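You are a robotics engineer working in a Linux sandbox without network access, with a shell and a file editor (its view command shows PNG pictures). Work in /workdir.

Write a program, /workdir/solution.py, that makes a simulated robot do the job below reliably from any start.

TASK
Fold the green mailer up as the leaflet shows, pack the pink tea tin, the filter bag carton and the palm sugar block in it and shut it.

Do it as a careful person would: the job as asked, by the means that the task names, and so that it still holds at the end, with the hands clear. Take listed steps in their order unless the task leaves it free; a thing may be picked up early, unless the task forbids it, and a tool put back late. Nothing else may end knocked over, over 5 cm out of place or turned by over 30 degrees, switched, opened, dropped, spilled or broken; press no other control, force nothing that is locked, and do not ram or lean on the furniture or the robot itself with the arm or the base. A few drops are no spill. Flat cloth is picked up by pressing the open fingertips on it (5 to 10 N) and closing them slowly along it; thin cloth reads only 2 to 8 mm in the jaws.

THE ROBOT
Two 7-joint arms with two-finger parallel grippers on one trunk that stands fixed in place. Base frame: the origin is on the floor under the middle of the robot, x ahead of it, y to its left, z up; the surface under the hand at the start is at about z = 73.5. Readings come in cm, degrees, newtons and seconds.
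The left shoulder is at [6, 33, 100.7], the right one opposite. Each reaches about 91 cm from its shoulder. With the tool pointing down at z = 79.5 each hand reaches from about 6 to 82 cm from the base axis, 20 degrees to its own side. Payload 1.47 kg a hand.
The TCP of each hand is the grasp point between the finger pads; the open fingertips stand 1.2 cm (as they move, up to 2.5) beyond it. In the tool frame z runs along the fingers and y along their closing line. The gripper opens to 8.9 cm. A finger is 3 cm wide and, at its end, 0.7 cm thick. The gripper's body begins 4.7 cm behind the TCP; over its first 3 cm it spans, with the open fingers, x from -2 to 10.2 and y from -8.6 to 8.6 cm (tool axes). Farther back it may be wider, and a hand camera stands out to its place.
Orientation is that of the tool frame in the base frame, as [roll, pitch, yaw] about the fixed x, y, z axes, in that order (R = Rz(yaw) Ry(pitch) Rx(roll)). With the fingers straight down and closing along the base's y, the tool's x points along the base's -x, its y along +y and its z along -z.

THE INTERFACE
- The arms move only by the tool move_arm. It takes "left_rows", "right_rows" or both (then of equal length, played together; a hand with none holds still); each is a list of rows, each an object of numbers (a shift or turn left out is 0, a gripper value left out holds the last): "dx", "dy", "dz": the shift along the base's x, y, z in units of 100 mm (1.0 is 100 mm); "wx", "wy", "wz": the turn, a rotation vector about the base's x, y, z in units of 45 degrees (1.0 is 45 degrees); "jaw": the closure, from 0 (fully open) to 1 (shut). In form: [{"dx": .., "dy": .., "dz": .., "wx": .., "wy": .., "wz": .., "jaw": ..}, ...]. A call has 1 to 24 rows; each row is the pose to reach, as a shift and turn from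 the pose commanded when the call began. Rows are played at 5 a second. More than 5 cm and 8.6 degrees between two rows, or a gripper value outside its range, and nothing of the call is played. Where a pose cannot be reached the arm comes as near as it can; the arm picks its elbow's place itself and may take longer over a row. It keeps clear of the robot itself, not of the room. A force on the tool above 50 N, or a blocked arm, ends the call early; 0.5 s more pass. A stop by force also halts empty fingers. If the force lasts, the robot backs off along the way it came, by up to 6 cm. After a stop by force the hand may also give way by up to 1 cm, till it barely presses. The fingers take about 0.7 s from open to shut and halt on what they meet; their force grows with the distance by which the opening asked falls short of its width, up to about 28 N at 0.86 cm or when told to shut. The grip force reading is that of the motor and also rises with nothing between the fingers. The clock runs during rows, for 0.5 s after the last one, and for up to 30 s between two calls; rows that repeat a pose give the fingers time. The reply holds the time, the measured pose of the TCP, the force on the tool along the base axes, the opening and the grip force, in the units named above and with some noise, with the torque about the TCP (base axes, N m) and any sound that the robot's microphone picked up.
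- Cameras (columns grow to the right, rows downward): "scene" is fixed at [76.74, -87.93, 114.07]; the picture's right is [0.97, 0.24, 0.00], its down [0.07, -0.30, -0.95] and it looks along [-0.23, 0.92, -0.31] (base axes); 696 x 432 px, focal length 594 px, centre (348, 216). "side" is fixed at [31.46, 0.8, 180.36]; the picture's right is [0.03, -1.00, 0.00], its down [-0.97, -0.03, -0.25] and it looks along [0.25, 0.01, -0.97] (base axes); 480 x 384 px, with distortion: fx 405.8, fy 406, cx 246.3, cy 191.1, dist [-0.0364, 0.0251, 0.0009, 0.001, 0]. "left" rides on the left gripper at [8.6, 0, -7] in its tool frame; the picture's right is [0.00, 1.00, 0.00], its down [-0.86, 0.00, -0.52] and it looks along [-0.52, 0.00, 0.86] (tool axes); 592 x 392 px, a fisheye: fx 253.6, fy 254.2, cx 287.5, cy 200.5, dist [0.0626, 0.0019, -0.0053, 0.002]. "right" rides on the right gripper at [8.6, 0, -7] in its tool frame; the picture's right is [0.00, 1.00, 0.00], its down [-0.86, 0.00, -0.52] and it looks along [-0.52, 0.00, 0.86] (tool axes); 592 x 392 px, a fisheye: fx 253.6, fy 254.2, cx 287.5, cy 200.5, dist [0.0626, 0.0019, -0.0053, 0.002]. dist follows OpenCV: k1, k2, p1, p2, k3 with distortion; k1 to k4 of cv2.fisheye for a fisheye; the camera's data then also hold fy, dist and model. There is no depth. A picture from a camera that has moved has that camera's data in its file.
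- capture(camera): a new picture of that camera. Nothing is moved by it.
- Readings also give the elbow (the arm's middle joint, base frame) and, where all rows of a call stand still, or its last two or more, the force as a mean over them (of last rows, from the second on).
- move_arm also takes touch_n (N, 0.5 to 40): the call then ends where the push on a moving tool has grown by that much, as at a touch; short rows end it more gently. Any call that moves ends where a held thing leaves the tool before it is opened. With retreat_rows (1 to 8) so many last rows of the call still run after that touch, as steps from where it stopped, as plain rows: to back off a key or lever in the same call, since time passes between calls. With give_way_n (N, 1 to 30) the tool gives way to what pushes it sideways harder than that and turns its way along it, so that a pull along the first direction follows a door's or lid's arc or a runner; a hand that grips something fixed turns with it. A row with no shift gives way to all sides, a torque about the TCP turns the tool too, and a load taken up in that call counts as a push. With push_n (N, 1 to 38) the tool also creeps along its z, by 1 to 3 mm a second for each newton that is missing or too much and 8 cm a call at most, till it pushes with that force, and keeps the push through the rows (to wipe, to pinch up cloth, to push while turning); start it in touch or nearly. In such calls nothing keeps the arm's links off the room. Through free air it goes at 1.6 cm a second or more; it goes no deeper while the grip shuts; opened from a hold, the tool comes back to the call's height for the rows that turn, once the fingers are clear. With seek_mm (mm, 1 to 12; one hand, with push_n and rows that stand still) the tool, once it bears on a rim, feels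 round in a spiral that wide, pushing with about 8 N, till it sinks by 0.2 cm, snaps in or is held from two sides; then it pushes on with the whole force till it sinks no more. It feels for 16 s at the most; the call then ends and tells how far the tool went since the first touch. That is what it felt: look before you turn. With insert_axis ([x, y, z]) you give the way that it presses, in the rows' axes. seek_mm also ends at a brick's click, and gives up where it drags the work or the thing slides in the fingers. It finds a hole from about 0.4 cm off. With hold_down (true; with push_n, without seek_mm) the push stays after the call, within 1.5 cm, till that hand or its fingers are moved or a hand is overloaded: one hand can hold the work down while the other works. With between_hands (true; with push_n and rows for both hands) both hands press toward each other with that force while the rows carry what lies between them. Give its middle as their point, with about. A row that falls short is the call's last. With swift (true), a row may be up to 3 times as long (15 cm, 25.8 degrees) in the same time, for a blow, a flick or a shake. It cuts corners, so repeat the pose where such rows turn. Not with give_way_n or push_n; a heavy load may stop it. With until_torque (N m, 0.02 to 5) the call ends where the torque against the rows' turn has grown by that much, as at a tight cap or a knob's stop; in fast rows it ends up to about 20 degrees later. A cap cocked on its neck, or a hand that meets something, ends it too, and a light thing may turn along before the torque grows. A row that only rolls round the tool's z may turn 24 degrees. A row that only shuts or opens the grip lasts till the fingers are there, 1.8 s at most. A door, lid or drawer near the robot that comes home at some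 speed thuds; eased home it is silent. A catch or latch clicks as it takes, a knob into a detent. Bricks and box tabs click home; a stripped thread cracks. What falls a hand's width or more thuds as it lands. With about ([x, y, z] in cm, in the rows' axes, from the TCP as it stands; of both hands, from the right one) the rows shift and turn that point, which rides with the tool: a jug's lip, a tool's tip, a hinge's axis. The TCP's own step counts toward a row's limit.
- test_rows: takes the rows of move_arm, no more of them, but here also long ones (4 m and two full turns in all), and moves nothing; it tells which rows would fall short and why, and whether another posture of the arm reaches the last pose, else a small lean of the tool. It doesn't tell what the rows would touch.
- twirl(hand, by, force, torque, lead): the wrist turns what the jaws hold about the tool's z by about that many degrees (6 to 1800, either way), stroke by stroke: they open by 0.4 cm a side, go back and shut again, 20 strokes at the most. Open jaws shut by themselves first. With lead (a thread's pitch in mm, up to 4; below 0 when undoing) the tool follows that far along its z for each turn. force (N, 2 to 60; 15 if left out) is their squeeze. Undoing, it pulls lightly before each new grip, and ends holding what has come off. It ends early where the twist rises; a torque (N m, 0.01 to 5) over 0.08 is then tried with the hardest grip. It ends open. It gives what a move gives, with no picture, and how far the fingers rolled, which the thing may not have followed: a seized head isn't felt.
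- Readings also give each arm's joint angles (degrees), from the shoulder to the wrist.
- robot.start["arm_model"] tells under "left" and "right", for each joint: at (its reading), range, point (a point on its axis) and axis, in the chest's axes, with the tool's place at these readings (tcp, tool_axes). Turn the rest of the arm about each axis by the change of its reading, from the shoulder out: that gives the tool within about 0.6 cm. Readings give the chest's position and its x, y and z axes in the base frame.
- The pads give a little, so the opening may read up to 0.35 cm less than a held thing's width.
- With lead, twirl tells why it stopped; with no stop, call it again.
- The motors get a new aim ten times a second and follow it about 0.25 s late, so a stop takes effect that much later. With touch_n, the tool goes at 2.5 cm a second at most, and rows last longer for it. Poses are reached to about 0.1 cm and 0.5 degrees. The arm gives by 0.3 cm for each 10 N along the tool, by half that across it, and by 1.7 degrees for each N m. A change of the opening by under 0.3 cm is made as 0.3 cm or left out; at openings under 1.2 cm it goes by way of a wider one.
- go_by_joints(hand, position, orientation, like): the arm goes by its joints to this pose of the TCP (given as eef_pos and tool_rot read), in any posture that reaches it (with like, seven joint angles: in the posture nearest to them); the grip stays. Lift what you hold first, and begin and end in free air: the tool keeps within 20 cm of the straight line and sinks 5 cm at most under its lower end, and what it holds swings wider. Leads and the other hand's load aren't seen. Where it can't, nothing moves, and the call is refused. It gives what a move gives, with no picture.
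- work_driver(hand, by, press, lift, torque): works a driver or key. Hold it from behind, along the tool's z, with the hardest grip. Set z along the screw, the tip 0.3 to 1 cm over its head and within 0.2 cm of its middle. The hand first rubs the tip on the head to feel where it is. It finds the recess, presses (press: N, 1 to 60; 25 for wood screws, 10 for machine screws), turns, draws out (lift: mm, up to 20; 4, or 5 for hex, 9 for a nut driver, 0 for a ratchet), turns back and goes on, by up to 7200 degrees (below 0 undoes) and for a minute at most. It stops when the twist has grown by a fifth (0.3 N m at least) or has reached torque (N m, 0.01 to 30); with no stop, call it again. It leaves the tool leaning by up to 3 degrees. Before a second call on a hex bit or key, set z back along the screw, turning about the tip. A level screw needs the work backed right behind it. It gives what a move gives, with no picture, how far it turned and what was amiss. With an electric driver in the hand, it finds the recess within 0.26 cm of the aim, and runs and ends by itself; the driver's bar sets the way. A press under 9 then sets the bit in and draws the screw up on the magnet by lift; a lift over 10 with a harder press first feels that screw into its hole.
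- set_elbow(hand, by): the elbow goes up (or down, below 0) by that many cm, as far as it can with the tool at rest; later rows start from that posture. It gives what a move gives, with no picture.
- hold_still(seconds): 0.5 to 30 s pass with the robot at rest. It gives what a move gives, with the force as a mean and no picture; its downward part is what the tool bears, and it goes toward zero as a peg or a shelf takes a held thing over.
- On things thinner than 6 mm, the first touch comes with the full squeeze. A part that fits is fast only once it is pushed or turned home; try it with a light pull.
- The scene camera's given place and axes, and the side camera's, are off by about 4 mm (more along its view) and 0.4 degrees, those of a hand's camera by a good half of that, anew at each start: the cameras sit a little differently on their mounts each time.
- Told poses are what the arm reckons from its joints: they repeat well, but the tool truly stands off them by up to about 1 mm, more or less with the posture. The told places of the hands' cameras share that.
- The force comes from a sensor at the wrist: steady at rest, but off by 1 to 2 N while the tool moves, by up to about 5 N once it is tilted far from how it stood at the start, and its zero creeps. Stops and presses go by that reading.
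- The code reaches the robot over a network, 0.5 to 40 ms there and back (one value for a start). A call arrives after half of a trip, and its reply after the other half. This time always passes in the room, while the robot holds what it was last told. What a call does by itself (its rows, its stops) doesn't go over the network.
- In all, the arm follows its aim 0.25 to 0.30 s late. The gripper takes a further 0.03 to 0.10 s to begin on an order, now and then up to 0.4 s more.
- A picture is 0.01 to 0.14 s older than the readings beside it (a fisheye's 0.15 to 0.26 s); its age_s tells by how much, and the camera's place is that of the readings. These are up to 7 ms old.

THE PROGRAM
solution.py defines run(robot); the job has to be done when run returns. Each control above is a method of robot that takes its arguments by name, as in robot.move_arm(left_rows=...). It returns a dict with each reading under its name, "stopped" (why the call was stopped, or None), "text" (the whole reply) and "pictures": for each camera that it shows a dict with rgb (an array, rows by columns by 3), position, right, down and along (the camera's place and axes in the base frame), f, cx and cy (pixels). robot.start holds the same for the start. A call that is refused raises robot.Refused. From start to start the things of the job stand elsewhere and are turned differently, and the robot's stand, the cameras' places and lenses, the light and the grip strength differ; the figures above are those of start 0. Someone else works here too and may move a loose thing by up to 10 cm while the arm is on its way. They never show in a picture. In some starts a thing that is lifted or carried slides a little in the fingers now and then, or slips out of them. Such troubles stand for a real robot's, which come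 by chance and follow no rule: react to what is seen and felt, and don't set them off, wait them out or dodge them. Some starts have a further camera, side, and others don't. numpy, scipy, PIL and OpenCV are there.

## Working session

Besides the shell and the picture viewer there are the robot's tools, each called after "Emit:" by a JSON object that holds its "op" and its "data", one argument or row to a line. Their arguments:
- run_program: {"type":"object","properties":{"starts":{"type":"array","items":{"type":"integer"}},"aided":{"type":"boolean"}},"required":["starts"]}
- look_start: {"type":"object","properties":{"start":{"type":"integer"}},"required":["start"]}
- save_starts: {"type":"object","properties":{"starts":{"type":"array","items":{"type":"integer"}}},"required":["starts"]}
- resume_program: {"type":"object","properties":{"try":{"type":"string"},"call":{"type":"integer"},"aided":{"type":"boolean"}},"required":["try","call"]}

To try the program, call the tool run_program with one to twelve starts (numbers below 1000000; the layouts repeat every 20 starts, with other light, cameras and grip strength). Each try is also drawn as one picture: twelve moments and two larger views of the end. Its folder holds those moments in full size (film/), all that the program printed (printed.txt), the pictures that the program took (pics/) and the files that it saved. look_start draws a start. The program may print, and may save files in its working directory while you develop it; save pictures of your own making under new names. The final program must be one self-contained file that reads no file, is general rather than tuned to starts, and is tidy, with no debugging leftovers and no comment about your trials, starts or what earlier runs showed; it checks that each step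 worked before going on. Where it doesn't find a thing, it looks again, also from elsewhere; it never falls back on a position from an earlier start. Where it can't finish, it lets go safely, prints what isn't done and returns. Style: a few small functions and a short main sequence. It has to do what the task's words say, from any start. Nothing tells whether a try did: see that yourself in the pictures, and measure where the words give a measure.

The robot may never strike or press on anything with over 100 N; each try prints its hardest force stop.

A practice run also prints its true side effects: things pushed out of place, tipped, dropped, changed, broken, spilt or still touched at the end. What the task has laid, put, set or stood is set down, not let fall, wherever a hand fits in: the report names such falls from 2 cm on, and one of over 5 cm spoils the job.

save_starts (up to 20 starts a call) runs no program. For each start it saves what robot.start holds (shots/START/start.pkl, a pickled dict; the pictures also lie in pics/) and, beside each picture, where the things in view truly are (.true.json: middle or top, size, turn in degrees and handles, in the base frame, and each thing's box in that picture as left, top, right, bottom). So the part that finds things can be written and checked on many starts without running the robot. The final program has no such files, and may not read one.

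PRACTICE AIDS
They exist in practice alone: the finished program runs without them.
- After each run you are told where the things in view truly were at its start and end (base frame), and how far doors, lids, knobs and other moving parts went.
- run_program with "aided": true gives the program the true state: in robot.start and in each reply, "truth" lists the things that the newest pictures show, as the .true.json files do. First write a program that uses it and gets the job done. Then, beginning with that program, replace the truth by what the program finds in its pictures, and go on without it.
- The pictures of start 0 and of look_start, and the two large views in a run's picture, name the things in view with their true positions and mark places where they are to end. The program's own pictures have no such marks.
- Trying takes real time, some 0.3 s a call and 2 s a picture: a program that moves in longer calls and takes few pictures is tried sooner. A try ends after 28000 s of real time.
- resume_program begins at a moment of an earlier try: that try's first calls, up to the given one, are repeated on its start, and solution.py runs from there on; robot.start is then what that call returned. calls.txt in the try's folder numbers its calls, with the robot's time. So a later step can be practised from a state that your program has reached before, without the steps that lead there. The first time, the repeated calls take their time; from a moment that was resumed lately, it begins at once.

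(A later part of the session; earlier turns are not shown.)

```bash
cd /workdir && cat src/c_arms.py src/d_cage.py
```

```text
# ---------------------------------------------------------------- moving

class Trouble(Exception):
    """A step cannot go on as planned."""


def closure(gap):
    """The jaw value for an opening, from the gripper's linkage."""
    jaws = np.linspace(1, 0, 51)
    return float(np.interp(gap, 1.8 + 7.093 * np.cos(0.85 * jaws) - 8.408 * np.sin(0.85 * jaws), jaws)) if gap > 0 else 1.0


def tip_reach(gap):
    """How far the fingertips stand beyond the TCP."""
    angle = 0.85 * closure(gap)
    return 1.2 + 3.5465 * np.sin(angle) + 4.2039 * (np.cos(angle) - 1)


def leaning(lean):
    return Rotation.from_rotvec([-lean[1], lean[0], 0], degrees=True)


def tcp_of(pose):
    turn = leaning(pose[4:6]) * Rotation.from_euler('xz', [180, pose[3]], degrees=True)
    return pose[:3] - turn.apply([0, 0, tip_reach(pose[6])]), turn


def pose_of(tcp, turn, gap):
    up = -turn.apply([0, 0, 1])
    lean = turned([np.degrees(np.arccos(min(up[2], 1))), 0], bearing(up))
    return np.r_[tcp - up * tip_reach(gap), bearing((leaning(lean).inv() * turn).apply([1, 0, 0])), lean, gap]


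def to_base(pose, frame):
    return np.r_[turned(pose[:2], frame[2]) + frame[:2], pose[2] + frame[3], pose[3] + frame[2], turned(pose[4:6], frame[2]), pose[6]]


def to_frame(pose, frame):
    return np.r_[turned(pose[:2] - frame[:2], -frame[2]), pose[2] - frame[3], pose[3] - frame[2], turned(pose[4:6], -frame[2]), pose[6]]


def but(pose, **changes):
    """The pose with entries set (z=..) or shifted (dz=..)."""
    pose, names = np.array(pose, float), ['u', 'v', 'z', 'heading', 'lean_u', 'lean_v', 'gap']
    for name, value in changes.items():
        if name in names:
            pose[names.index(name)] = value
        else:
            pose[names.index(name[1:])] += value
    return pose


def swung(pose, turn, about):
    """The pose turned about a point by a rotation vector."""
    tcp, axes = tcp_of(np.array(pose, float))
    swing = Rotation.from_rotvec(turn, degrees=True)
    return pose_of(swing.apply(tcp - about) + about, swing * axes, pose[6])


def sided(hand, pose):
    """A pose written for the mailer's right side, on that hand's own side."""
    pose = np.array(pose, float)
    return pose if hand == 'right' else pose * [-1, 1, 1, -1, -1, 1, 1] + [0, 0, 0, 180, 0, 0, 0]


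def other(hand):
    return HANDS[hand == 'left']


class Arms:
    """Moves the hands through poses that are given in the current frame."""

    def __init__(self, robot, frame):
        self.robot, self.frame, self.reply, self.heard = robot, frame, robot.start, ''
        self.shoulder = {hand: np.array(robot.start['chest position'][:2]) + [6, y] for hand, y in zip(HANDS, (33, -33))}
        self.gap = {hand: self.reply[hand + '_opening'] for hand in HANDS}
        self.aims, self.gripped, self.greys = {}, {}, {}
        self.sync(*HANDS)

    def call(self, name, **arguments):
        try:
            self.reply = {**self.reply, 'stopped': None, **getattr(self.robot, name)(**arguments)}
        except self.robot.Refused as refusal:
            raise Trouble(f'the robot refused a call: {refusal}')
        self.heard += self.reply['text']
        return self.reply

    def sync(self, *hands):
        """Takes the measured poses as those that further moves start from."""
        for hand in hands:
            self.aims[hand] = self.measured(hand)

    def measured(self, hand):
        turn = Rotation.from_euler('xyz', self.reply[hand + '_tool_rot'], degrees=True)
        pose = pose_of(np.array(self.reply[hand + '_eef_pos']), turn, self.gap[hand])
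        roll = self.reply[hand + '_joint angles'][6] * (1 if hand == 'left' else -1)
        near = bearing(pose[:2] - self.shoulder[hand]) + roll
        return but(pose, heading=near + wrap(pose[3] - near))

    def at(self, hand):
        return to_frame(self.measured(hand), self.frame)

    def aim(self, hand):
        return to_frame(self.aims[hand], self.frame)

    def within(self, frame, pose):
        """A pose of another frame, in the current one."""
        return to_frame(to_base(pose, frame), self.frame)

    def force(self, hand):
        force = self.reply[hand + '_force']
        return np.r_[turned(force, -self.frame[2]), force[2]]

    def waypoints(self, hand, path):
        """The path in the base frame, turning the way round in which the wrist stays within its range."""
        points = [self.aims[hand]]
        for pose in path:
            pose = to_base(np.array(pose, float), self.frame)
            near = points[-1][3] if abs(wrap(pose[3] - points[-1][3])) < 25 else bearing(pose[:2] - self.shoulder[hand])
            points.append(but(pose, heading=near + wrap(pose[3] - near)))
        return points

    def rows(self, hand, poses):
        start, start_turn = tcp_of(self.aims[hand])
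        rows = []
        for pose in poses:
            tcp, turn = tcp_of(pose)
            values = np.r_[(tcp - start) / 10, (turn * start_turn.inv()).as_rotvec(degrees=True) / 45]
            rows.append(dict(zip(('dx', 'dy', 'dz', 'wx', 'wy', 'wz'), values.tolist())))
            if pose[6] != self.gripped.get(hand):
                rows[-1]['jaw'], self.gripped[hand] = closure(pose[6]), None
        self.aims[hand], self.gap[hand] = poses[-1], poses[-1][6]
        return rows

    def move(self, paths, step=4.0, turn=8.0, **options):
        """Plays a path for each given hand, in step. Returns False if a touch ends it; other stops are trouble."""
        points = {hand: self.waypoints(hand, path) for hand, path in paths.items()}
        poses = {hand: [] for hand in paths}
        for i in range(1, max(map(len, points.values()))):
            legs = {hand: (p[min(i, len(p)) - 1], p[min(i, len(p) - 1)]) for hand, p in points.items()}
            count = max(max(np.linalg.norm((b - a)[:3]) / step, np.linalg.norm((b - a)[3:6]) / turn, abs(b - a)[6] / 2.3, 1) for a, b in legs.values())
            for hand, (a, b) in legs.items():
                poses[hand].extend(np.linspace(a, b, int(np.ceil(count - 1e-6)) + 1)[1:])
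        for first in range(0, len(poses[hand]), 24):
            reply = self.call('move_arm', **{hand + '_rows': self.rows(hand, poses[hand][first:first + 24]) for hand in paths}, **options)
            stop = reply['stopped'] or ''.join(re.findall('out of reach.*', reply['text']))
            if stop:
                row = first + int((re.findall(r'row (\d+)', stop) + [1])[0]) - 1
                self.gap.update({hand: poses[hand][row][6] for hand in paths})
            if stop or 'push_n' in options:
                self.sync(*paths)
            if 'left the tool' in stop:
                return self.move({hand: [to_frame(pose, self.frame) for pose in poses[hand][row:]] for hand in paths}, step, turn, **options)
            if reply['stopped'] and 'touch_n' in options:
                return False
            if stop:
                raise Trouble(f'a move fell short: {stop}')
        return True

    def go(self, hand, *path, **options):
        return self.move({hand: path}, **options)

    def wait(self, seconds):
        self.call('hold_still', seconds=seconds)

    def grip(self, hand):
        """Shuts the jaws with the arm at rest; returns the width of what they hold."""
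        self.call('move_arm', **{hand + '_rows': [{'jaw': 1}] * 2})
        self.gap[hand] = self.gripped[hand] = self.reply[hand + '_opening']
        self.aims[hand] = but(pose_of(*tcp_of(self.aims[hand]), self.gap[hand]), heading=self.aims[hand][3])
        return self.gap[hand]

    def reachable(self, hand, pose):
        """The pose, drawn toward the shoulder as far as the arm's length asks."""
        pose = to_base(np.array(pose, float), self.frame)
        wrist = pose[:2] + 27 * sin(pose[4:6]) - self.shoulder[hand]
        pose[:2] -= wrist * max(1 - np.sqrt(70 ** 2 - (pose[2] - self.frame[3]) ** 2) / np.linalg.norm(wrist), 0)
        return to_frame(pose, self.frame)

    def rise(self, *hands, z=28):
        """Lifts the hands, at first straight up."""
        self.sync(*hands)
        paths = {hand: [self.reachable(hand, but(self.at(hand), z=height)) for height in (max(self.at(hand)[2], 8), z)]
                 for hand in hands if self.at(hand)[2] < z - 1}
        if paths:
            self.move(paths)

    def enter(self, hand, u, v, heading, z=28):
        """Brings the raised hand upright over a place, with the arm in its plain elbow-up posture."""
        pose = to_base(self.reachable(hand, [u, v, z, heading, 0, 0, self.gap[hand]]), self.frame)
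        tcp, turn = tcp_of(pose)
        sign, out = -1 if hand == 'left' else 1, bearing(pose[:2] - self.shoulder[hand])
        self.call('go_by_joints', hand=hand, position=tcp.tolist(), orientation=turn.as_euler('xyz', degrees=True).tolist(),
                  like=[sign * out, 0, 0, 110, 0, 75, float(-sign * wrap(pose[3] - out))])
        self.sync(hand)

    def hold(self, hand, pose, force):
        """Presses down at a pose and keeps the press while the other hand works."""
        self.go(hand, but(pose, dz=3), but(pose, dz=0.5))
        self.go(hand, *[self.aim(hand)] * 3, push_n=force, hold_down=True, insert_axis=[0, 0, -1])

    def unhold(self, hand):
        self.sync(hand)
        self.go(hand, but(self.at(hand), dz=2), step=1)

    def view(self, hand):
        picture = self.call('capture', camera=hand)['pictures'][hand]
        if hand not in self.greys:
            self.greys[hand] = table_colour(picture)
        (tcp, turn), gap = tcp_of(self.measured(hand)), self.reply[hand + '_opening']
        finger = np.array([(x, gap / 2 + y, tip_reach(gap) + z) for x in (-1.8, 1.8) for y, z in ((-0.2, 0.2), (0.9, 0.2), (-0.7, -6), (4.5, -6))])
        return View(hand, picture, self.greys[hand], [tcp + turn.apply(finger * [1, side, 1]) for side in (-1, 1)])


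class Job(Arms):
    """The arms, with what is known of the cameras, the table and the mailer."""

    def __init__(self, robot):
        super().__init__(robot, np.array([50, 15, 0, TABLE]))
        self.mounts = {hand: np.zeros(6) for hand in HANDS}
        self.play = {hand: np.full(6, 0.25) for hand in HANDS}
        self.folds, self.latched, self.seen, self.room = {}, {}, {}, {}
        self.views, self.taken_from = [], None

    def state(self, **changes):
        return {**self.mounts, **self.folds, **self.latched, 'frame': self.frame, **changes}

    def locate(self, *hands, unsure=(), anywhere=False, held=False):
        """Finds the mailer in new pictures and measures its folds; returns how far it was from where it was thought to be."""
        self.views = views = [self.view(hand) for hand in hands]
        spread = {'frame': np.array([0.2, 0.2, 1, 0] if held else [1, 1, 3, 0]), **self.play,
                  **{name: 5 if 'ear' in name else 2 for name in self.folds if name not in self.latched}}
        seen, share = fit(views, 'card', mailer, self.state(), spread)
        if not held:
            rough = rough_frame(views, self.state(), *((36, range(0, 360, 8)) if anywhere else (12, range(-30, 31, 6))))
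            rival, rival_share = fit(views, 'card', mailer, self.state(frame=rough), spread)
            if coverage(views, rival) > coverage(views, seen) + 0.02 * abs(coverage(views, seen)):
                seen, share = rival, rival_share
        for name in unsure:
            self.folds[name] = max(range(0, 94, 3), key=lambda angle: coverage(views, {**seen, name: angle}))
            seen, share = fit(views, 'card', mailer, self.state(frame=seen['frame']), {**spread, name: 6})
        self.share = share
        if share < 0.5:
            raise Trouble('the mailer is not seen')
        shift = seen['frame'] - self.frame
        self.frame, self.seen = np.r_[seen['frame'][:2], wrap(seen['frame'][2]), seen['frame'][3]], seen
        return np.linalg.norm(shift[:2]) + abs(wrap(shift[2])) / 4

    def confirm(self, *hands):
        """A last look before touching."""
        if self.locate(*hands) > 2:
            raise Trouble('the mailer has been moved')


# ---------------------------------------------------------------- lining up the flat blank

FLAT = np.c_[np.vstack([panel[3] for panel in PANELS.values()]), np.zeros(sum(len(panel[3]) for panel in PANELS.values()))]
MIDDLE = np.array([0, 6.5])
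CAGES = [np.array(pair) * [side, 1] for side in (-1, 1) for pair in ([(14.3, 5.9), (-14.3, -5.9)], [(8.2, 22.85), (-14.3, -5.9)])]


def clear_spot(room, middle, yaw, z):
    """The frame of the flat blank with its middle as near the given point as the board and the leaflet allow."""
    spread = turned(FLAT[:, :2] - MIDDLE, yaw)
    x = min(max(middle[0], 19 - spread[:, 0].min()), room['far'] - 1.5 - spread[:, 0].max())
    y = max(middle[1], room['board'] + 2 - spread[:, 1].min())
    return np.r_[[x, y] - turned(MIDDLE, yaw), yaw, z]


def can_cage(arms, corners, frame):
    """Whether the left and the right hand reach these corners without crossing."""
    tips = turned(corners + np.sign(corners) * 1.2, frame[2]) + frame[:2]
    lines = [np.linspace(arms.shoulder[hand], tip, 12) for hand, tip in zip(HANDS, tips)]
    return all(24 < np.linalg.norm(line[-1] - line[0]) < 69 for line in lines) and np.linalg.norm(lines[0][:, None] - lines[1], axis=2).min() > 18


def plan_stroke(arms, room, goal):
    """The corners for the two hands and the frames to push the blank through that bring it nearest to the goal."""
    frame, plans = arms.frame, []
    start, end = (f[:2] + turned(MIDDLE, f[2]) for f in (frame, goal))
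    turn = wrap(goal[2] - frame[2])
    shares = np.linspace(0, 1, int(abs(turn) / 4 + np.linalg.norm(end - start) / 2) + 2)
    for nearer in (0, 3, 6):
        spots = [clear_spot(room, start + (end - start) * k - [nearer * sin(180 * k), 0], frame[2] + turn * k, frame[3]) for k in shares]
        way = [spot for spot in [frame, np.r_[frame[0], spots[0][1:]], *spots] if abs(spot[2] - frame[2]) < 100]
        for corners in CAGES + [pair[::-1] for pair in CAGES]:
            frames = way[:([can_cage(arms, corners, spot) for spot in way] + [False]).index(False)]
            if len(frames) > 3:
                overhang = max(room['near'] + 1 - (turned(corners, f[2])[:, 0].min() + f[0]) for f in frames)
                left_over = abs(wrap(goal[2] - frames[-1][2])) + 2 * np.linalg.norm(goal[:2] - frames[-1][:2])
                plans.append((left_over + max(overhang, 0) + nearer / 10, corners, frames))
    if not plans:
        raise Trouble('the hands cannot reach two corners of the blank')
    return min(plans, key=lambda plan: plan[0])[1:]


def overview(job, shift=0):
    """Parks the hands high on their own sides of the table, with the cameras looking inward, and finds the mailer."""
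    job.rise(*HANDS)
    for hand, y, heading in zip(HANDS, (34, -20), (90, -90)):
        pose = to_frame(np.array([50 + shift, y + shift, 0, heading, 0, 0, 0]), job.frame)
        job.enter(hand, *pose[[0, 1, 3]], z=38)
    job.locate(*HANDS, anywhere=True)


def survey(job):
    """Finds the blank, the table's edge, the leaflet and the board."""
    if not job.views:
        overview(job)
    job.room = map_table(job.views, job.state())
    if not job.room:
        raise Trouble('the order board is not seen')


def push_blank(job, corners, frames):
    """Sets a closed gripper into each of two opposite inner corners of the blank and steers it through the frames."""
    snug, loose, midway = {}, {}, frames[len(frames) // 2]
    for hand, corner, aside in zip(HANDS, corners, (55, -55)):
        heading = 90 * round((bearing(turned(corner, midway[2]) + midway[:2] - job.shoulder[hand]) + aside - midway[2]) / 90)
        tip = corner + np.sign(corner) * ((1.75, 0.85) if heading % 180 == 0 else (0.85, 1.75))
        snug[hand], loose[hand] = (np.r_[tip + np.sign(corner) * room, 0.1, heading, 0, 0, 0] for room in (0, 0.8))
        job.enter(hand, *loose[hand][[0, 1, 3]], z=22)
    job.move({hand: [but(loose[hand], z=10), but(loose[hand], z=3)] for hand in HANDS})
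    job.confirm(*HANDS)
    job.move({hand: [but(loose[hand], z=1), loose[hand], loose[hand], snug[hand]] for hand in HANDS}, step=1)
    job.move({hand: [job.within(frame, snug[hand]) for frame in frames[1:]] for hand in HANDS}, step=1.5)
    job.frame = frames[-1]
    job.move({hand: [snug[hand], but((snug[hand] + loose[hand]) / 2, z=1), but(loose[hand], z=3)] for hand in HANDS}, step=1)


def is_at(job, goal):
    return abs(job.frame[0] - goal[0]) < 1.6 and abs(job.frame[1] - goal[1]) < 2.5 and abs(wrap(job.frame[2] - goal[2])) < 6


def wall_place(job):
    """Where the front and back walls are raised: lid to the left, the near flap on the table."""
    return np.array([max(min(52, job.room['far'] - 25), job.room['near'] + 21), max(job.room['board'] + 18, 10), 0, job.frame[3]])


def line_up(job):
    for _ in range(6):
        if is_at(job, wall_place(job)):
            return
        push_blank(job, *plan_stroke(job, job.room, wall_place(job)))
        overview(job)
    raise Trouble('the blank does not line up')


def calibrate(job):
    """Learns how each camera sits on its hand, from views of the flat blank with the hands turned three ways."""
    line_up(job)
    job.enter('left', -3, 22, 90)
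    job.enter('right', -3, -14, -90)
    views, poses = [], {hand: job.aim(hand) for hand in HANDS}
    for turn in (-100, -50, 0, 40):
        job.move({hand: [but(poses[hand], dheading=turn * sign, z=22, gap=OPEN)] * 2 for hand, sign in zip(HANDS, (1, -1))})
        views += [job.view(hand) for hand in HANDS]
    seen, share = fit(views, 'card', mailer, job.state(), {'frame': np.array([1, 1, 3, 0]), **job.play})
    job.share = share
    if share < 0.7:
        raise Trouble('the views of the blank do not agree')
    job.frame, job.mounts, job.play = seen['frame'], {hand: seen[hand] for hand in HANDS}, {}
```

```bash
cd /workdir && cat src/e_walls.py src/f_pack.py
```

```text
# ---------------------------------------------------------------- front and back wall

def stand_by(job, left, right, unsure=()):
    """Raises both hands, brings them over the given places (u, v, heading) and looks at the mailer."""
    job.rise(*HANDS)
    for hand, place in zip(HANDS, (left, right)):
        job.enter(hand, *place)
    job.locate(*HANDS, unsure=unsure)


def presser(u, v, heading):
    """Open fingers on flat card, leaning away so that the other hand has room."""
    return np.r_[u, v, CARD + 1.55 * sin(25), heading, turned([25, 0], heading), OPEN]


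def under(crease, heading, angle, radius, lean):
    """The closed fingers bearing from outside on a wall that stands at an angle."""
    out = turned([1, 0], heading)
    return np.r_[crease + out * (radius * cos(angle) + 0.15 * sin(angle) + 1.55 * cos(lean)),
                 0.15 + radius * sin(angle) - 0.15 * cos(angle) - 1.55 * sin(lean), heading, out * lean, 0]


def lean_on_edge(job, hand, point, heading, force, gap=0):
    """Feels the table beside an edge of the flat card, then presses the fingers' side against the edge."""
    out = turned([1, 0], heading)
    pose = np.r_[point + out * 2.5, 4, heading, 0, 0, gap]
    job.go(hand, pose, but(pose, z=0.6))
    job.go(hand, but(pose, z=-0.6), step=0.2, touch_n=2)
    floor = job.at(hand)[2]
    job.go(hand, *[but(pose, z=floor + 0.12)] * 2)
    if job.go(hand, np.r_[point + out * 0.5, floor + 0.12, pose[3:]], step=0.15, touch_n=2):
        raise Trouble('the edge of the card is not felt')
    pose = np.r_[job.at(hand)[:2] + out * 0.1, floor - 0.03, pose[3:]]
    job.go(hand, pose)
    missing = force
    for _ in range(5):
        pose[:2] -= out * missing / 13
        job.go(hand, pose, pose, pose, step=0.4)
        missing = force - job.force(hand)[:2] @ out
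        if missing < 0.07 * force:
            break
    return pose


def check_fold(job, name, least, held=False):
    job.locate(*HANDS, unsure=[name], held=held)
    if job.seen[name] < least:
        raise Trouble(f'the {name} panel does not stay up')


def raise_front(job):
    """Lifts the front wall's edge by friction, gets under it and bends it well past upright, as it springs back."""
    if job.folds.get('front', 0) < 20:
        line_up(job)
    stand_by(job, (-2.5, 14, 90), (-2.5, -16, -90), unsure=['front'])
    job.move({'left': [[-2.5, 6, 12, 90, 0, 25, OPEN]], 'right': [[-2.5, -17, 14, -90, 0, 0, 0]]})
    job.hold('left', presser(-2.5, 2.7, 90), 25)
    job.confirm('right')
    if job.seen['front'] < 20:
        pose, angles = lean_on_edge(job, 'right', np.array([-2.5, -12.2]), -90, 15.5), np.arange(4, 69, 4)
        ease = np.interp(angles, [20, 45, 70], [0, 0.2, 0.5])
        job.go('right', *[but(pose, dv=6.3 * (1 - cos(a)) - e, dz=6.3 * sin(a) + 0.05 - 0.7 * e) for a, e in zip(angles, ease)])
        job.go('right', but(job.aim('right'), dv=-1.2, dz=0.7), but(job.aim('right'), dv=-6), step=1)
        job.folds['front'] = 33
        check_fold(job, 'front', 18, held=True)
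    arc = [under(np.array([-2.5, -5.9]), -90, a, np.interp(a, [90, 130], [4.3, 5.2]), 25)
           for a in (*np.linspace(25, 140, 11), 146, 152, 157, 135, 120, 105, 97, 90, 83, 70)]
    job.go('right', but(arc[0], dv=-3.5), *arc[:14])
    job.wait(6)
    job.go('right', *arc[14:], but(arc[-1], dv=-3, dz=6))
    job.unhold('left')
    job.folds.update({'front': 90, 'left front ear': -20, 'right front ear': -20})
    job.rise(*HANDS)
    check_fold(job, 'front', 80)


def pry_lid(job):
    """Lifts the tuck's edge a little by friction with one finger, then slips the other finger under it as a ramp."""
    pose = but(lean_on_edge(job, 'left', np.array([-3.2, 29.5]), 96, 5, gap=3), dv=-0.3, dz=3.7)
    job.go('left', pose, step=0.6)
    corner = pose[:3] + [*turned([-1.55, 2.1], 96), 0]
    dipped = swung(pose, [0, 20, 0], corner)
    ramp = swung(dipped, [-30, 0, 0], corner)
    job.go('left', dipped, ramp, swung(ramp, -10 * np.array([0, sin(30), cos(30)]), corner), turn=5)


def raise_back(job):
    """Does the same with the back wall, which is lifted by way of the lid."""
    slide(job, wall_place(job))
    stand_by(job, (-5, 28, 96), (-18, -2, 180), unsure=['back'])
    job.move({'left': [[-3.5, 34, 14, 96, 0, 0, 3]], 'right': [but(presser(-17.5, 0, 180), dz=9)]})
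    job.confirm(*HANDS)
    job.hold('right', presser(-17.5, 0, 180), 22)
    job.confirm('left')
    job.folds.setdefault('lid', 0)
    crease = np.array([-3, 5.9])
    arc = [under(crease, 90, a, np.interp(a, [10, 50, 90, 105, 118, 130], [22.4, 21, 21, 15, 9, 5.2]), np.interp(a, [60, 100], [35, 25]))
           for a in (5.5, *range(10, 91, 10), 97, 105, 112, 118, 124, 130, 138, 144, 150, 155, 160)]
    if job.seen['back'] + 0.7 * job.seen.get('lid', 0) < 8:
        pry_lid(job)
    else:
        job.go('left', but(arc[0], dv=4, dz=5), but(arc[0], dv=3.5), arc[0])
    job.go('left', *arc[1:3])
    job.folds.update(back=12, lid=10)
    check_fold(job, 'back', 6, held=True)
    job.go('left', *arc[3:])
    job.wait(6)
    arc = [under(crease, 90, a, 5.2, 30) for a in (140, 128, 116, 108, 101, 95, 90, 85, 80)]
    job.go('left', *arc, but(arc[-1], dv=6, dz=6))
    job.unhold('right')
    job.folds.update({'back': 89, 'lid': 0, 'left back ear': -20, 'right back ear': -20})
    job.rise(*HANDS)
    check_fold(job, 'back', 80)


# ---------------------------------------------------------------- side walls

BACK_EAR = [(19, 2, 10, 40, 0), (18, 11, 5, 40, 7), (13.6, 11, 1.7, 40, 7), (13.6, 6.9, 1.7, 40, 7), (13.5, 5, 1.7, 39, 0),
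            (12.9, 3.4, 1.8, 37, -8), (10.8, 2.3, 2.3, 36, -17), (8, 2.8, 2.8, 26, -18), (6.4, 3.8, 3, 20, -20), (6.1, 4.3, 3, 18, -22)]
BACK_EAR_OUT = [(6.6, 3.5, 3, 20, -20), (8, 2.6, 3, 22, -18), (9.8, 2.2, 3, 22, -18), (11.5, 2, 3, 22, -16), (12.5, 0, 8, 20, -8)]
FRONT_EAR = [(13.6, -10.8, 8, 8, 0)] + [(u, v, 2.3, 8, 0) for u, v in (
    (13.6, -10.8), (14, -6.5), (13.6, -4), (12.2, -2.4), (9.6, -1.9), (7.8, -2.2), (6.8, -2.9))]
FRONT_EAR_OUT = [(7.8, -2.2, 2.3, 8, 0), (9.6, -1.9, 2.3, 8, 0), (11.5, -1.9, 2.3, 8, 0), (13, -2, 8, 8, 0)]
ROLL_OVER = [(19.9, 4.8, 25, -15), (18.2, 7, 20, -20), (15.2, 9, 12, -25), (12, 10, 5), (9.8, 9.9, 3), (7.7, 9.6), (6, 8.9), (4.9, 8.3)]
ROLL_ASTRIDE = [(5.5, 8.2, 2.2), (6.5, 8.2, 4.4), (7.4, 8.2, 6.2), (8.05, 8.1, 7.2), (8.05, 7, 7.2)]
ROLL_DOWN = [(8, 6.2, 6.8), (7.45, 5.8, 5.2), (7.5, 4.6, 4.9), (7.5, 3.2, 4.8), (7.5, 1.8, 4.7)]


def grip_front(job, hand, pose):
    """Takes the upright front wall between the jaws."""
    pose = but(pose, gap=4)
    job.go(hand, but(pose, z=12, dv=-1), but(pose, z=9, dv=-1))
    job.confirm(*HANDS)
    job.go(hand, but(pose, z=7.5, dv=-1), but(pose, dv=-0.6), but(pose, gap=0), but(pose, gap=0))
    job.sync(hand)


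def let_go(job, hand):
    job.sync(hand)
    pose = but(job.at(hand), gap=3.5)
    job.go(hand, pose, pose, but(pose, z=10))


def steady(job, hand):
    """Holds the mailer by its front wall, leaning out of the other hand's way."""
    grip_front(job, hand, sided(hand, [4, -6, 3.2, 0, 25, 0, 0]))
    job.locate(*HANDS, held=True)


def slide(job, goal):
    """Slides the mailer by its front wall: away from the board first, then round, then home."""
    if is_at(job, goal):
        return
    overview(job)
    job.enter('left', -3, -8, 0)
    grip_front(job, 'left', [-3, -6, 3.2, 0, 0, 0, 0])
    held, start = but(job.at('left'), dz=0.1), job.frame
    aside = np.r_[start[0], max(start[1], goal[1]), goal[2] + wrap(start[2] - goal[2]), start[3]]
    frames = [*np.linspace(aside, np.r_[min(start[0], goal[0]), aside[1], goal[2:]], 12), goal]
    job.go('left', *[job.within(frame, held) for frame in frames], step=2.5)
    job.frame = goal
    let_go(job, 'left')


def side_place(job):
    """Where the sides are rolled: lid away from the robot, the right flap clear of the board."""
    room = job.room
    return np.array([max(min(48, room['far'] - 18), room['near'] + 8), max(room['board'] + 28, 15), -90, job.frame[3]])


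def fold_ear(job, hand, way_in, way_out):
    """Sweeps an ear round, well past square, with the closed fingers low, where the wall behind it does not give."""
    way_in, way_out = ([sided(hand, [u, v, z, 0, *lean, 0]) for u, v, z, *lean in way] for way in (way_in, way_out))
    job.go(hand, *way_in[:3])
    job.go(hand, *way_in[3:], step=2.5)
    job.wait(4)
    job.go(hand, *way_out, step=2)


def right_back_wall(job, hand):
    """Pushes the back wall upright again, from behind the wing, so that its ear lies low enough for the roll."""
    arc = [[12, 5.9 + 14 * cos(a) + 1.7 / sin(a), 14 * sin(a), 90, 45, 0, 0] for a in (62, 70, 78, 84, 89, 93, 93, 91, 88, 85, 81, 77)]
    path = [[19, 0, 12, 90, 45, 0, 0], but(arc[0], du=7), *arc, but(arc[-1], du=7), [21, 0, 12, 45, 30, 0, 0]]
    job.go(hand, *[sided(hand, pose) for pose in path])


def roll_side(job, hand):
    """Gets under the side flap while the other hand tips the box, and rolls it over the ears."""
    def at(u, z, lean_u=0, lean_v=-28, gap=0):
        return sided(hand, [u, 0, z, 90, lean_u, lean_v, gap])
    side, held = 1 if hand == 'right' else -1, job.aim(other(hand))
    u, z = turned([held[0] + 9.3 * side, held[2]], 7.5 * side)
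    job.move({hand: [at(25.5, 7, 30, -10), at(25, 1.3, 30, -10)], other(hand): [held, but(held, u=u - 9.3 * side, z=z, dlean_u=-7.5 * side)]})
    job.go(hand, at(21.7, 1.4, 30, -10), step=1.5)
    job.move({hand: [at(21.1, 2.6, 30, -10)], other(hand): [held]}, turn=3)
    job.go(hand, *[at(*point) for point in ROLL_OVER], step=1.5)
    job.go(hand, *[at(u, z, gap=gap) for u, z, gap in ROLL_ASTRIDE], step=0.6)
    if not job.go(hand, *[at(u, z, gap=gap) for u, z, gap in ROLL_DOWN], step=0.7, touch_n=25):
        raise Trouble('the inner wall does not go down')
    job.heard = ''
    job.go(hand, *[at(min(9.575 - gap / 2, 9), 2, gap=gap) for gap in (4, 3.4, 2.8, 2.3, 1.8, 1.3, 0)], step=0.06)
    job.go(hand, at(8.97, 1.8, gap=3), at(8.97, 1.8, gap=3), but(at(8.97, 9.5, gap=3), v=-1), at(8.6, 9), at(8.6, 7.7))
    job.go(hand, at(8.6, 6.1), at(8.6, 6.1), step=0.2, touch_n=18)
    job.go(hand, but(at(9, 10), v=-3))
    if 'click' not in job.heard:
        raise Trouble(f'the tabs of the {hand} wall did not click home')
    job.latched.update(dict.fromkeys(['front', 'back', *(f'{hand} {name}' for name in ('front ear', 'back ear', 'outer', 'top', 'inner'))], 90))


def take_sides(job, hand, place):
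    """Brings the working hand over a place on its own side, and has the other one hold the front wall."""
    places = {hand: place, other(hand): (8, -7, 0)}
    stand_by(job, *[sided(h, [*places[h][:2], 0, places[h][2], 0, 0, 0])[[0, 1, 3]] for h in HANDS])
    steady(job, other(hand))


def close_side(job, hand):
    slide(job, side_place(job))
    take_sides(job, hand, (18, -4, 0))
    fold_ear(job, hand, BACK_EAR, BACK_EAR_OUT)
    fold_ear(job, hand, FRONT_EAR, FRONT_EAR_OUT)
    job.folds.update({f'{hand} front ear': 85, f'{hand} back ear': 85})
    if not job.latched:
        right_back_wall(job, hand)
    job.locate(*HANDS, held=True)
    roll_side(job, hand)
    let_go(job, other(hand))


# ---------------------------------------------------------------- packing

def is_inside(job, found):
    return (np.abs(turned(found[:2] - job.frame[:2], -job.frame[2])) < [8.5, 5.8]).all()


def look_in_box(job, name):
    """Whether the good is seen lying within the walls, from one of three places."""
    for u in (2, -3, 7):
        job.rise('right')
        job.enter('right', u, 4, -90, z=27)
        job.locate(*HANDS)
        found = find_good(job.views[1], job.mounts, GOODS[name], job.frame, 7, heights=(CARD, CARD + 2))
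        if found is not None and is_inside(job, found):
            return True
    return False


def seek(job, name):
    """Looks for a good from over the board, then from over the rest of the table."""
    board, box = np.array(job.room['middle']), job.frame[:2]
    for spot in (board, (board + box) / 2, board + [-14, -8], board + [12, -8], box - [10, 10]):
        job.rise('right')
        job.enter('right', *to_frame(np.r_[spot[0], spot[1] + 3, 0, -90, 0, 0, 0], job.frame)[[0, 1, 3]])
        found = find_good(job.view('right'), job.mounts, GOODS[name], spot, 24)
        if found is not None and not is_inside(job, found):
            return found
    raise Trouble(f'the {name} is not found')


def grasp_frame(job, good, found):
    """The good's frame with u along the jaws, the way round that suits the wrist and keeps the camera off the lid."""
    def cost(frame):
        camera = to_frame(to_base(np.array([0, -10, 0, 0, 0, 0, 0]), frame), job.frame)
        roll = wrap(frame[2] - 90 - bearing(frame[:2] - job.shoulder['right']))
        return 500 * (abs(roll) > 150) + 300 * (np.linalg.norm(camera[:2] - [12, 6]) < 9) - roll
    return min((np.r_[found[:2], found[2] + 90 * good['across'] + turn, found[3]] for turn in (0, 180)), key=cost)


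def pick(job, name):
    """Grips a good from above and lifts it a little; returns the grip as a pose in the good's frame."""
    good = GOODS[name]
    width = good['size'][good['across']]
    grip = np.array([0, -good['off'], 0.7, -90, 0, 0, min(width + 2.6, OPEN)])
    frame = grasp_frame(job, good, seek(job, name))
    job.enter('right', *job.within(frame, but(grip, v=5))[[0, 1, 3]], z=22)
    for pose in (but(grip, v=5, z=13), but(grip, v=0.5, z=5)):
        job.go('right', *[job.reachable('right', job.within(frame, pose))] * 2)
        found = find_good(job.view('right'), job.mounts, good, frame, 4)
        if found is None:
            raise Trouble(f'the {name} has been moved')
        frame = np.r_[found[:2], frame[2] + wrap(2 * (found[2] + 90 * good['across'] - frame[2])) / 2, found[3]]
    job.go('right', job.within(frame, but(grip, z=3)))
    if not job.go('right', job.within(frame, grip), step=1, touch_n=6) or abs(job.grip('right') - width) > 0.5:
        raise Trouble(f'the {name} is not gripped well')
    if job.taken_from is None:
        job.taken_from = job.aims['right']
    grip = to_frame(job.aims['right'], frame)
    job.go('right', but(job.aim('right'), dz=1), but(job.aim('right'), z=5), step=2)
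    return grip


def holds_good(job):
    return job.gripped.get('right') and job.reply['right_opening'] > job.gripped['right'] - 0.6


def set_down(job, pose):
    """Lowers the held good by touch and lets go of it, unless it comes to rest too high."""
    if job.go('right', but(pose, dz=2.6), step=0.5, touch_n=6):
        job.go('right', but(pose, dz=-1.2), step=0.3, touch_n=3)
    if job.at('right')[2] > pose[2] + 2.4:
        raise Trouble('something is in the way')
    free = but(job.at('right'), dz=0.1, dgap=0.8)
    job.go('right', free, free, but(free, dz=5))


def put_back(job):
    """Returns the held good to where it was first taken from."""
    pose = to_frame(job.taken_from, job.frame)
    pose, height = but(pose, gap=job.gap['right']), 9.5 if job.at('right')[0] < 18 else 5
    job.go('right', but(job.aim('right'), z=height), but(job.aim('right'), z=height, u=28), but(pose, z=5))
    set_down(job, pose)
    job.taken_from = None


def put(job, name, grip):
    """Carries the good over the side wall and sets it down in its place."""
    good = GOODS[name]
    down = but(grip, du=good['slot'][0], dv=good['slot'][1], dz=CARD)
    for path in ([but(job.aim('right'), u=28, v=-3), but(down, u=28, v=-3, z=5), but(down, u=20, v=-3, z=9.5)],
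                 [but(down, v=-1, z=9.5), but(down, z=8)]):
        job.go('right', *path, step=3)
        if not holds_good(job):
            raise Trouble(f'the {name} has slipped from the fingers')
        job.confirm(*HANDS)
    job.go('right', but(down, z=6.5), step=1)
    set_down(job, down)


def nudge(job, good):
    """Pushes a good on toward the wall, where the hand could not have set it."""
    way = np.sign(np.subtract(good['home'], good['slot']))
    behind = way * (good['size'][1] / 2 + np.array([0.95, 1.55]))
    start, end = (np.r_[middle - behind, 1.45, -90, 0, 0, 4 * abs(way[1])] for middle in (good['slot'] - 0.75 * way, good['home']))
    job.go('right', but(job.aim('right'), z=9), but(start, z=9), but(start, z=5), step=3)
    if job.go('right', start, step=0.5, touch_n=4):
        job.go('right', end, end, np.r_[end[:2] - 0.3 * way, 2.3, end[3:]], step=0.5)
    job.go('right', but(start, z=10))


def stand_ready(job, aside=0):
    """Slides the mailer to where the right hand reaches into it, or aside of that, and has the left camera watch it."""
    place = side_place(job)
    slide(job, np.r_[place[0], min(place[1], 67 - place[0]) + aside, place[2:]])
    stand_by(job, (-18, -2, 180), (2, 4, -90))
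    job.go('left', [-17, -2, 24, 180, -20, 0, OPEN])


def pack(job, name):
    """Packs a good. One that has fallen beside the mailer is first brought back to the board."""
    good = GOODS[name]
    stand_ready(job)
    if job.taken_from is None or not look_in_box(job, name):
        if job.taken_from is not None:
            stand_ready(job, aside=12)
            pick(job, name)
            put_back(job)
            stand_ready(job)
        put(job, name, pick(job, name))
        if good['home'] != good['slot']:
            nudge(job, good)
        if not look_in_box(job, name):
            raise Trouble(f'the {name} is not in the mailer')
    job.taken_from = None
```

```bash
cd /workdir && cat src/g_lid.py src/h_main.py dev/spy.py dev/f2.py dev/mk2.sh dev/lgn.sh
```

```text
# ---------------------------------------------------------------- shutting

LID_CREASE, TUCK_CREASE, LID_LENGTH = np.array([6.0, 6.45]), np.array([6.0, 17.92]), 11.47


def tipped(pose, angle, about):
    """The pose swung forward about the line along u through the point (v, z)."""
    return swung(pose, [angle, 0, 0], np.r_[0, about])


def crease_tuck(job):
    """Grips the tuck flap and bends it forward, while the lid leans back to keep the hand upright."""
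    take_sides(job, 'right', (14, 3, 0))
    shut_jaws, open_jaws = (np.array([3, 6.15, 20.1, 0, 35, 0, gap]) for gap in (0, 5))

    def bent(pose, lid, tuck):
        return tipped(tipped(pose, tuck, TUCK_CREASE), lid, LID_CREASE)
    job.go('right', but(open_jaws, du=8 * sin(35), dz=8 * cos(35)), open_jaws, shut_jaws, shut_jaws)
    job.go('right', *[bent(shut_jaws, *angles) for angles in np.linspace((0, 0), (-35, 110), 21)[1:]])
    job.wait(4)
    job.go('right', *[bent(shut_jaws, *angles) for angles in np.linspace((-35, 110), (-8, 66), 7)])
    job.go('right', *[bent(pose, -8, 66) for pose in (open_jaws, open_jaws, but(open_jaws, du=9, dz=3))], [20, 3, 24, 10, 30, -10, 0])
    job.folds.update(tuck=61, lid=-7)
    let_go(job, 'left')


def fold_wing(job, hand):
    """Sweeps a wing of the lid round, well past square."""
    take_sides(job, hand, (22, 8, 20))

    def at(angle, back=0):
        heading = np.interp(angle, [0, 70, 155], [25, -20, -62])
        pose = [*([8.2, 6] + turned([4, 0.95 + back], -angle)), 12.3, heading, *turned([55, 0], heading), 0]
        return tipped(pose, job.folds['lid'], LID_CREASE)
    job.go(hand, *[sided(hand, pose) for pose in (but(at(0, 2.5), du=6, dz=3), at(0, 2.5), *map(at, range(0, 151, 10)), at(156), at(161))])
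    job.wait(5)
    job.go(hand, *[sided(hand, pose) for pose in (*map(at, (140, 125, 110, 95, 80)), but(at(80), du=5, dz=2))])
    job.folds[f'{hand} wing'] = 88
    let_go(job, other(hand))


def over_corner(lid, gap=8.8, lean=0, tuck=None):
    """Open jaws astride the corner of lid and tuck: one finger behind the lid, the other on the tuck if its angle is given."""
    rear = LID_CREASE + turned([0.15, LID_LENGTH - 3], lid)
    if tuck:
        chord = rear - LID_CREASE - turned([0, LID_LENGTH], lid) - turned([0.15, 3], lid + tuck)
        gap, lean = np.linalg.norm(chord), bearing(chord)
    tip = rear - turned([gap / 2, 0], lean)
    return tipped([4.5, tip[0], tip[1] + 1.55 * sin(15), 180, -15, 0, gap], lean, tip)


def shut(job):
    """Lowers the lid, curls the tuck in behind the front wall and presses the lid home."""
    stand_by(job, (-12, 2, 180), (16, -3, 0))
    job.go('right', [13, -1, 13, 0, 25, 0, OPEN])
    job.confirm(*HANDS)
    job.hold('right', [10.35, 0, 6.2, 0, 25, 0, OPEN], 26)
    job.confirm('left')
    job.go('left', but(over_corner(-14, lean=-10), dz=9), over_corner(-14, lean=-10))
    job.go('left', *[over_corner(lid, lean=np.interp(lid, [0, 45], [-10, 0])) for lid in range(-5, 56, 5)])
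    job.go('left', *[over_corner(55, tuck=tuck) for tuck in (65, 75, 85, 95, 104, 112)])
    job.go('left', *[over_corner(lid, tuck=112) for lid in (58, 61, 64, 68)], over_corner(68, 6, 15), over_corner(72, 7))
    job.go('left', *[over_corner(lid, 7) for lid in (75, 78, 81, 84, 86, 88, 90, 91, 92)])
    job.wait(5)
    job.go('left', but(job.aim('left'), dz=1), but(job.aim('left'), dz=8), step=1)
    job.unhold('right')
    job.folds.update(lid=91, tuck=88)
    stand_by(job, (-14, -3, 180), (14, -3, 0), unsure=['lid'])
    if job.seen['lid'] < 85:
        raise Trouble('the lid is not shut')


# ---------------------------------------------------------------- the job

def back_off(job):
    """Returns a held good to where it was taken from, lets go of the mailer and lifts both hands clear."""
    job.sync(*HANDS)
    if holds_good(job) and job.taken_from is not None:
        put_back(job)
    job.move({hand: [but(job.at(hand), gap=max(job.reply[hand + '_opening'], 3.5))] * 2 for hand in HANDS})
    job.rise(*HANDS)


def attempt(job, step, *details):
    """Does a step; after trouble it backs off, looks for the mailer anew and tries again."""
    for count in range(5):
        try:
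            if count:
                overview(job, (0, -8, 8)[(count - 1) % 3])
            step(job, *details)
            return True
        except Trouble as trouble:
            print(f'{step.__name__}: {trouble}')
        with contextlib.suppress(Trouble):
            back_off(job)
    return False


def run(robot):
    job = Job(robot)
    steps = [('find the mailer', survey), ('line the blank up', calibrate), ('raise the front wall', raise_front), ('raise the back wall', raise_back),
             *[(f'close the {hand} side', close_side, hand) for hand in HANDS], *[(f'pack the {name}', pack, name) for name in GOODS],
             ('crease the tuck', crease_tuck), *[(f'fold the {hand} wing', fold_wing, hand) for hand in HANDS[::-1]], ('shut the lid', shut)]
    for done, (_, *step) in enumerate(steps):
        if not attempt(job, *step):
            print('Not done:', ', '.join(step[0] for step in steps[done:]))
            return
    print('The mailer is folded, packed and shut.')


# ---- development overlay
import builtins, traceback, pickle
def print(*a):
    with open('log.txt', 'a') as f: f.write(' '.join(str(x) for x in a) + '\n')
TRUE = {}; FRESH = set(); COUNT = [0]
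NAMES = {'front': 'front wall', 'back': 'back wall', 'lid': 'lid', 'tuck': 'tuck flap'}
for _h in HANDS:
    for _a, _b in (('front ear', 'front ear'), ('back ear', 'back ear'), ('wing', 'lid wing'), ('outer', 'outer wall'), ('top', 'wall top'), ('inner', 'inner wall')): NAMES[f'{_h} {_a}'] = f'{_h} {_b}'
def _ab(k): return k if ' ' not in k else ''.join(w[0] for w in k.split()).upper()
_vinit = View.__init__
def _vi(s, *a): _vinit(s, *a); s.args = a
View.__init__ = _vi
_call = Arms.call
def call(s, name, **kw):
    r = _call(s, name, **kw); COUNT[0] += 1
    for t in r.get('truth') or []:
        TRUE[t['name'].replace('green mailer ', '')] = t; FRESH.add(t['name'].replace('green mailer ', ''))
    for l in r['text'].split('\n'):
        if not l.startswith(('left_', 'right_', 'time', 'chest', 'taken', 'stops so far')) and 'joints allow' not in l and 'as much as was asked' not in l and 'touch' not in l and 'out of reach' not in l and 'passed its limit' not in l and ('left the tool' not in l or s.taken_from is not None):
            print('   !', COUNT[0], name, l[:170])
    for h in HANDS:
        if h + '_still pressing' in r['text'] or np.linalg.norm(r[h + '_force']) > 30: print(f"   f {COUNT[0]} {h[0]} [{_f(s.at(h)[:3])}] F[{_f(s.force(h), 0)}] M[{_f(r[h + '_moment'], 1)}] o{r[h + '_opening']}")
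    return r
Arms.call = call
def _f(v, n=2): return ','.join(f'{x:.{n}f}' for x in v)
def versus(s):
    m = TRUE.get('green mailer'); o = ''
    if m and 'green mailer' in FRESH: o = f"err[{_f(turned(s.frame[:2] - m['centre'][:2], -s.frame[2]))} {wrap(s.frame[2] - m['yaw']):.1f}]" + (f" tilt{m['tilt']}" if m['tilt'] else '')
    for k, n in NAMES.items():
        t = TRUE[n]['now'] if n in FRESH else None; e = s.seen.get(k, 0)
        if k in getattr(s, 'tell', ()) or (t is not None and abs(t - e) > 5): o += f" {_ab(k)}={e:.0f}/{t}"
    return o
_locate = Job.locate
def locate(s, *hands, **kw):
    FRESH.clear(); s.tell = kw.get('unsure', ()); who = traceback.extract_stack()[-2].name
    try: return _locate(s, *hands, **kw)
    finally:
        print(f"#{COUNT[0]} {s.reply['time']:.0f}s {who} [{_f(s.frame[:3], 1)}] q{s.share:.2f} {versus(s)}")
        save(s)
def save(s):
    pickle.dump({**{k: v for k, v in s.__dict__.items() if k not in ('robot', 'views') and not callable(v)}, 'shots': [v.args for v in s.views], 'reply': {k: v for k, v in s.reply.items() if k != 'pictures'}, 'truth': TRUE}, open(f'st_{COUNT[0]:03d}.pkl', 'wb'))
Job.locate = locate
def show(s, tag, hands=HANDS):
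    print(f"#{COUNT[0]} {s.reply['time']:.0f}s {tag}", *[f"{h[0].upper()}[{_f(s.at(h)[:3])}] F[{_f(s.force(h), 1)}]" for h in hands])
_init = Trouble.__init__
def _tinit(s, *a):
    _init(s, *a); print('   TROUBLE', COUNT[0], a[0].replace('a move fell short: ', '').replace('approached as far as the arm can', '')[:95], '<', *[f'{f.name}:{f.lineno}' for f in traceback.extract_stack()[-5:-1][::-1] if f.name not in ('move', 'go', 'locate', 'attempt', 'run')])
Trouble.__init__ = _tinit
_find_good = find_good
def find_good(view, state, good, around, reach, **kw):
    find_good.last = (); f = _find_good(view, state, good, around, reach, **kw); q = _f(find_good.last); n = [k for k in GOODS if GOODS[k] is good][0]; t = TRUE.get(n)
    print(f'#{COUNT[0]} good', n[:6], q, 'none' if f is None else _f(np.r_[f[:2] - t['centre'][:2], wrap(2 * (f[2] - t['yaw'])) / 2, f[3] - t['foot_top_z'][0]], 1) if t else 'seen', t and (t['centre'], t['tilt']))
    return f
def resumed(robot, run, call, count=None):
    import glob
    S = pickle.load(open(glob.glob(f'/workdir/runs/{run}/st_{call:03d}.pkl')[0], 'rb')); TRUE.update(S.pop('truth')); S.pop('shots', 0); COUNT[0] = count or call
    robot.start = {**S.get('reply', {}), 'chest position': [0, 0, 100.7], **robot.start}
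    job = Job(robot); job.__dict__.update(S); job.share = 0
    return job
def folds(job, tag, *names):
    FRESH.clear()
    for c in ('scene', 'left'): job.call('capture', camera=c)
    print('  ', tag, *[f"{_ab(k)}={TRUE[NAMES[k]]['now']}" for k in names if NAMES[k] in FRESH])
def guarded(job, work):
    try: work()
    except Trouble:
        for c in ('scene', 'left', 'right'): job.robot.capture(camera=c)
        show(job, 'stop')
    except Exception: print(traceback.format_exc()[-600:])
_attempt = attempt
def attempt(job, step, *d):
    job.share = getattr(job, 'share', 0)
    try: r = _attempt(job, step, *d)
    except Exception: print('CRASH', traceback.format_exc()[-900:]); return False
    if step is survey: print('room', {k: np.round(v, 1).tolist() for k, v in job.room.items()})
    if step is calibrate: print('cal', round(job.share, 2), versus(job))
    if step is fold_wing and d[0] == 'left': folds(job, 'wings', 'tuck', 'lid', 'left wing', 'right wing')
    if step is pack and r:
        m = TRUE['green mailer']; print('  goods', *[f"{n[:2]}[{_f(turned(np.subtract(TRUE[n]['centre'][:2], m['centre'][:2]), -m['yaw']), 1)} {wrap(2 * (TRUE[n]['yaw'] - m['yaw'] - 90 * GOODS[n]['across'])) / 2:.0f} z{TRUE[n]['foot_top_z'][0] - 73.5:.1f}]" for n in list(GOODS)[:list(GOODS).index(d[0]) + 1]])
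    if step is shut or not r: folds(job, 'END', *NAMES)
    job.views = job.views if COUNT[0] else []
    save(job); print(f"step {step.__name__} {' '.join(d)} {r} #{COUNT[0]}")
    return r
_back_off = back_off
def back_off(job):
    for c in ('scene', 'left', 'right'): job.call('capture', camera=c)
    show(job, 'stop'); _back_off(job)
#!/bin/bash
cd /workdir; cat src/[a-z]_*.py "$@" > solution.py; python3 -m py_compile solution.py; date +%T
#!/bin/bash
cd /workdir; date +%T; for d in $(ls -d runs/* | sort -V | tail -${1:-1}); do echo "== $d"; cat $d/log.txt 2>/dev/null | grep -E "${2:-.}" | cut -c1-${3:-200}; done
```

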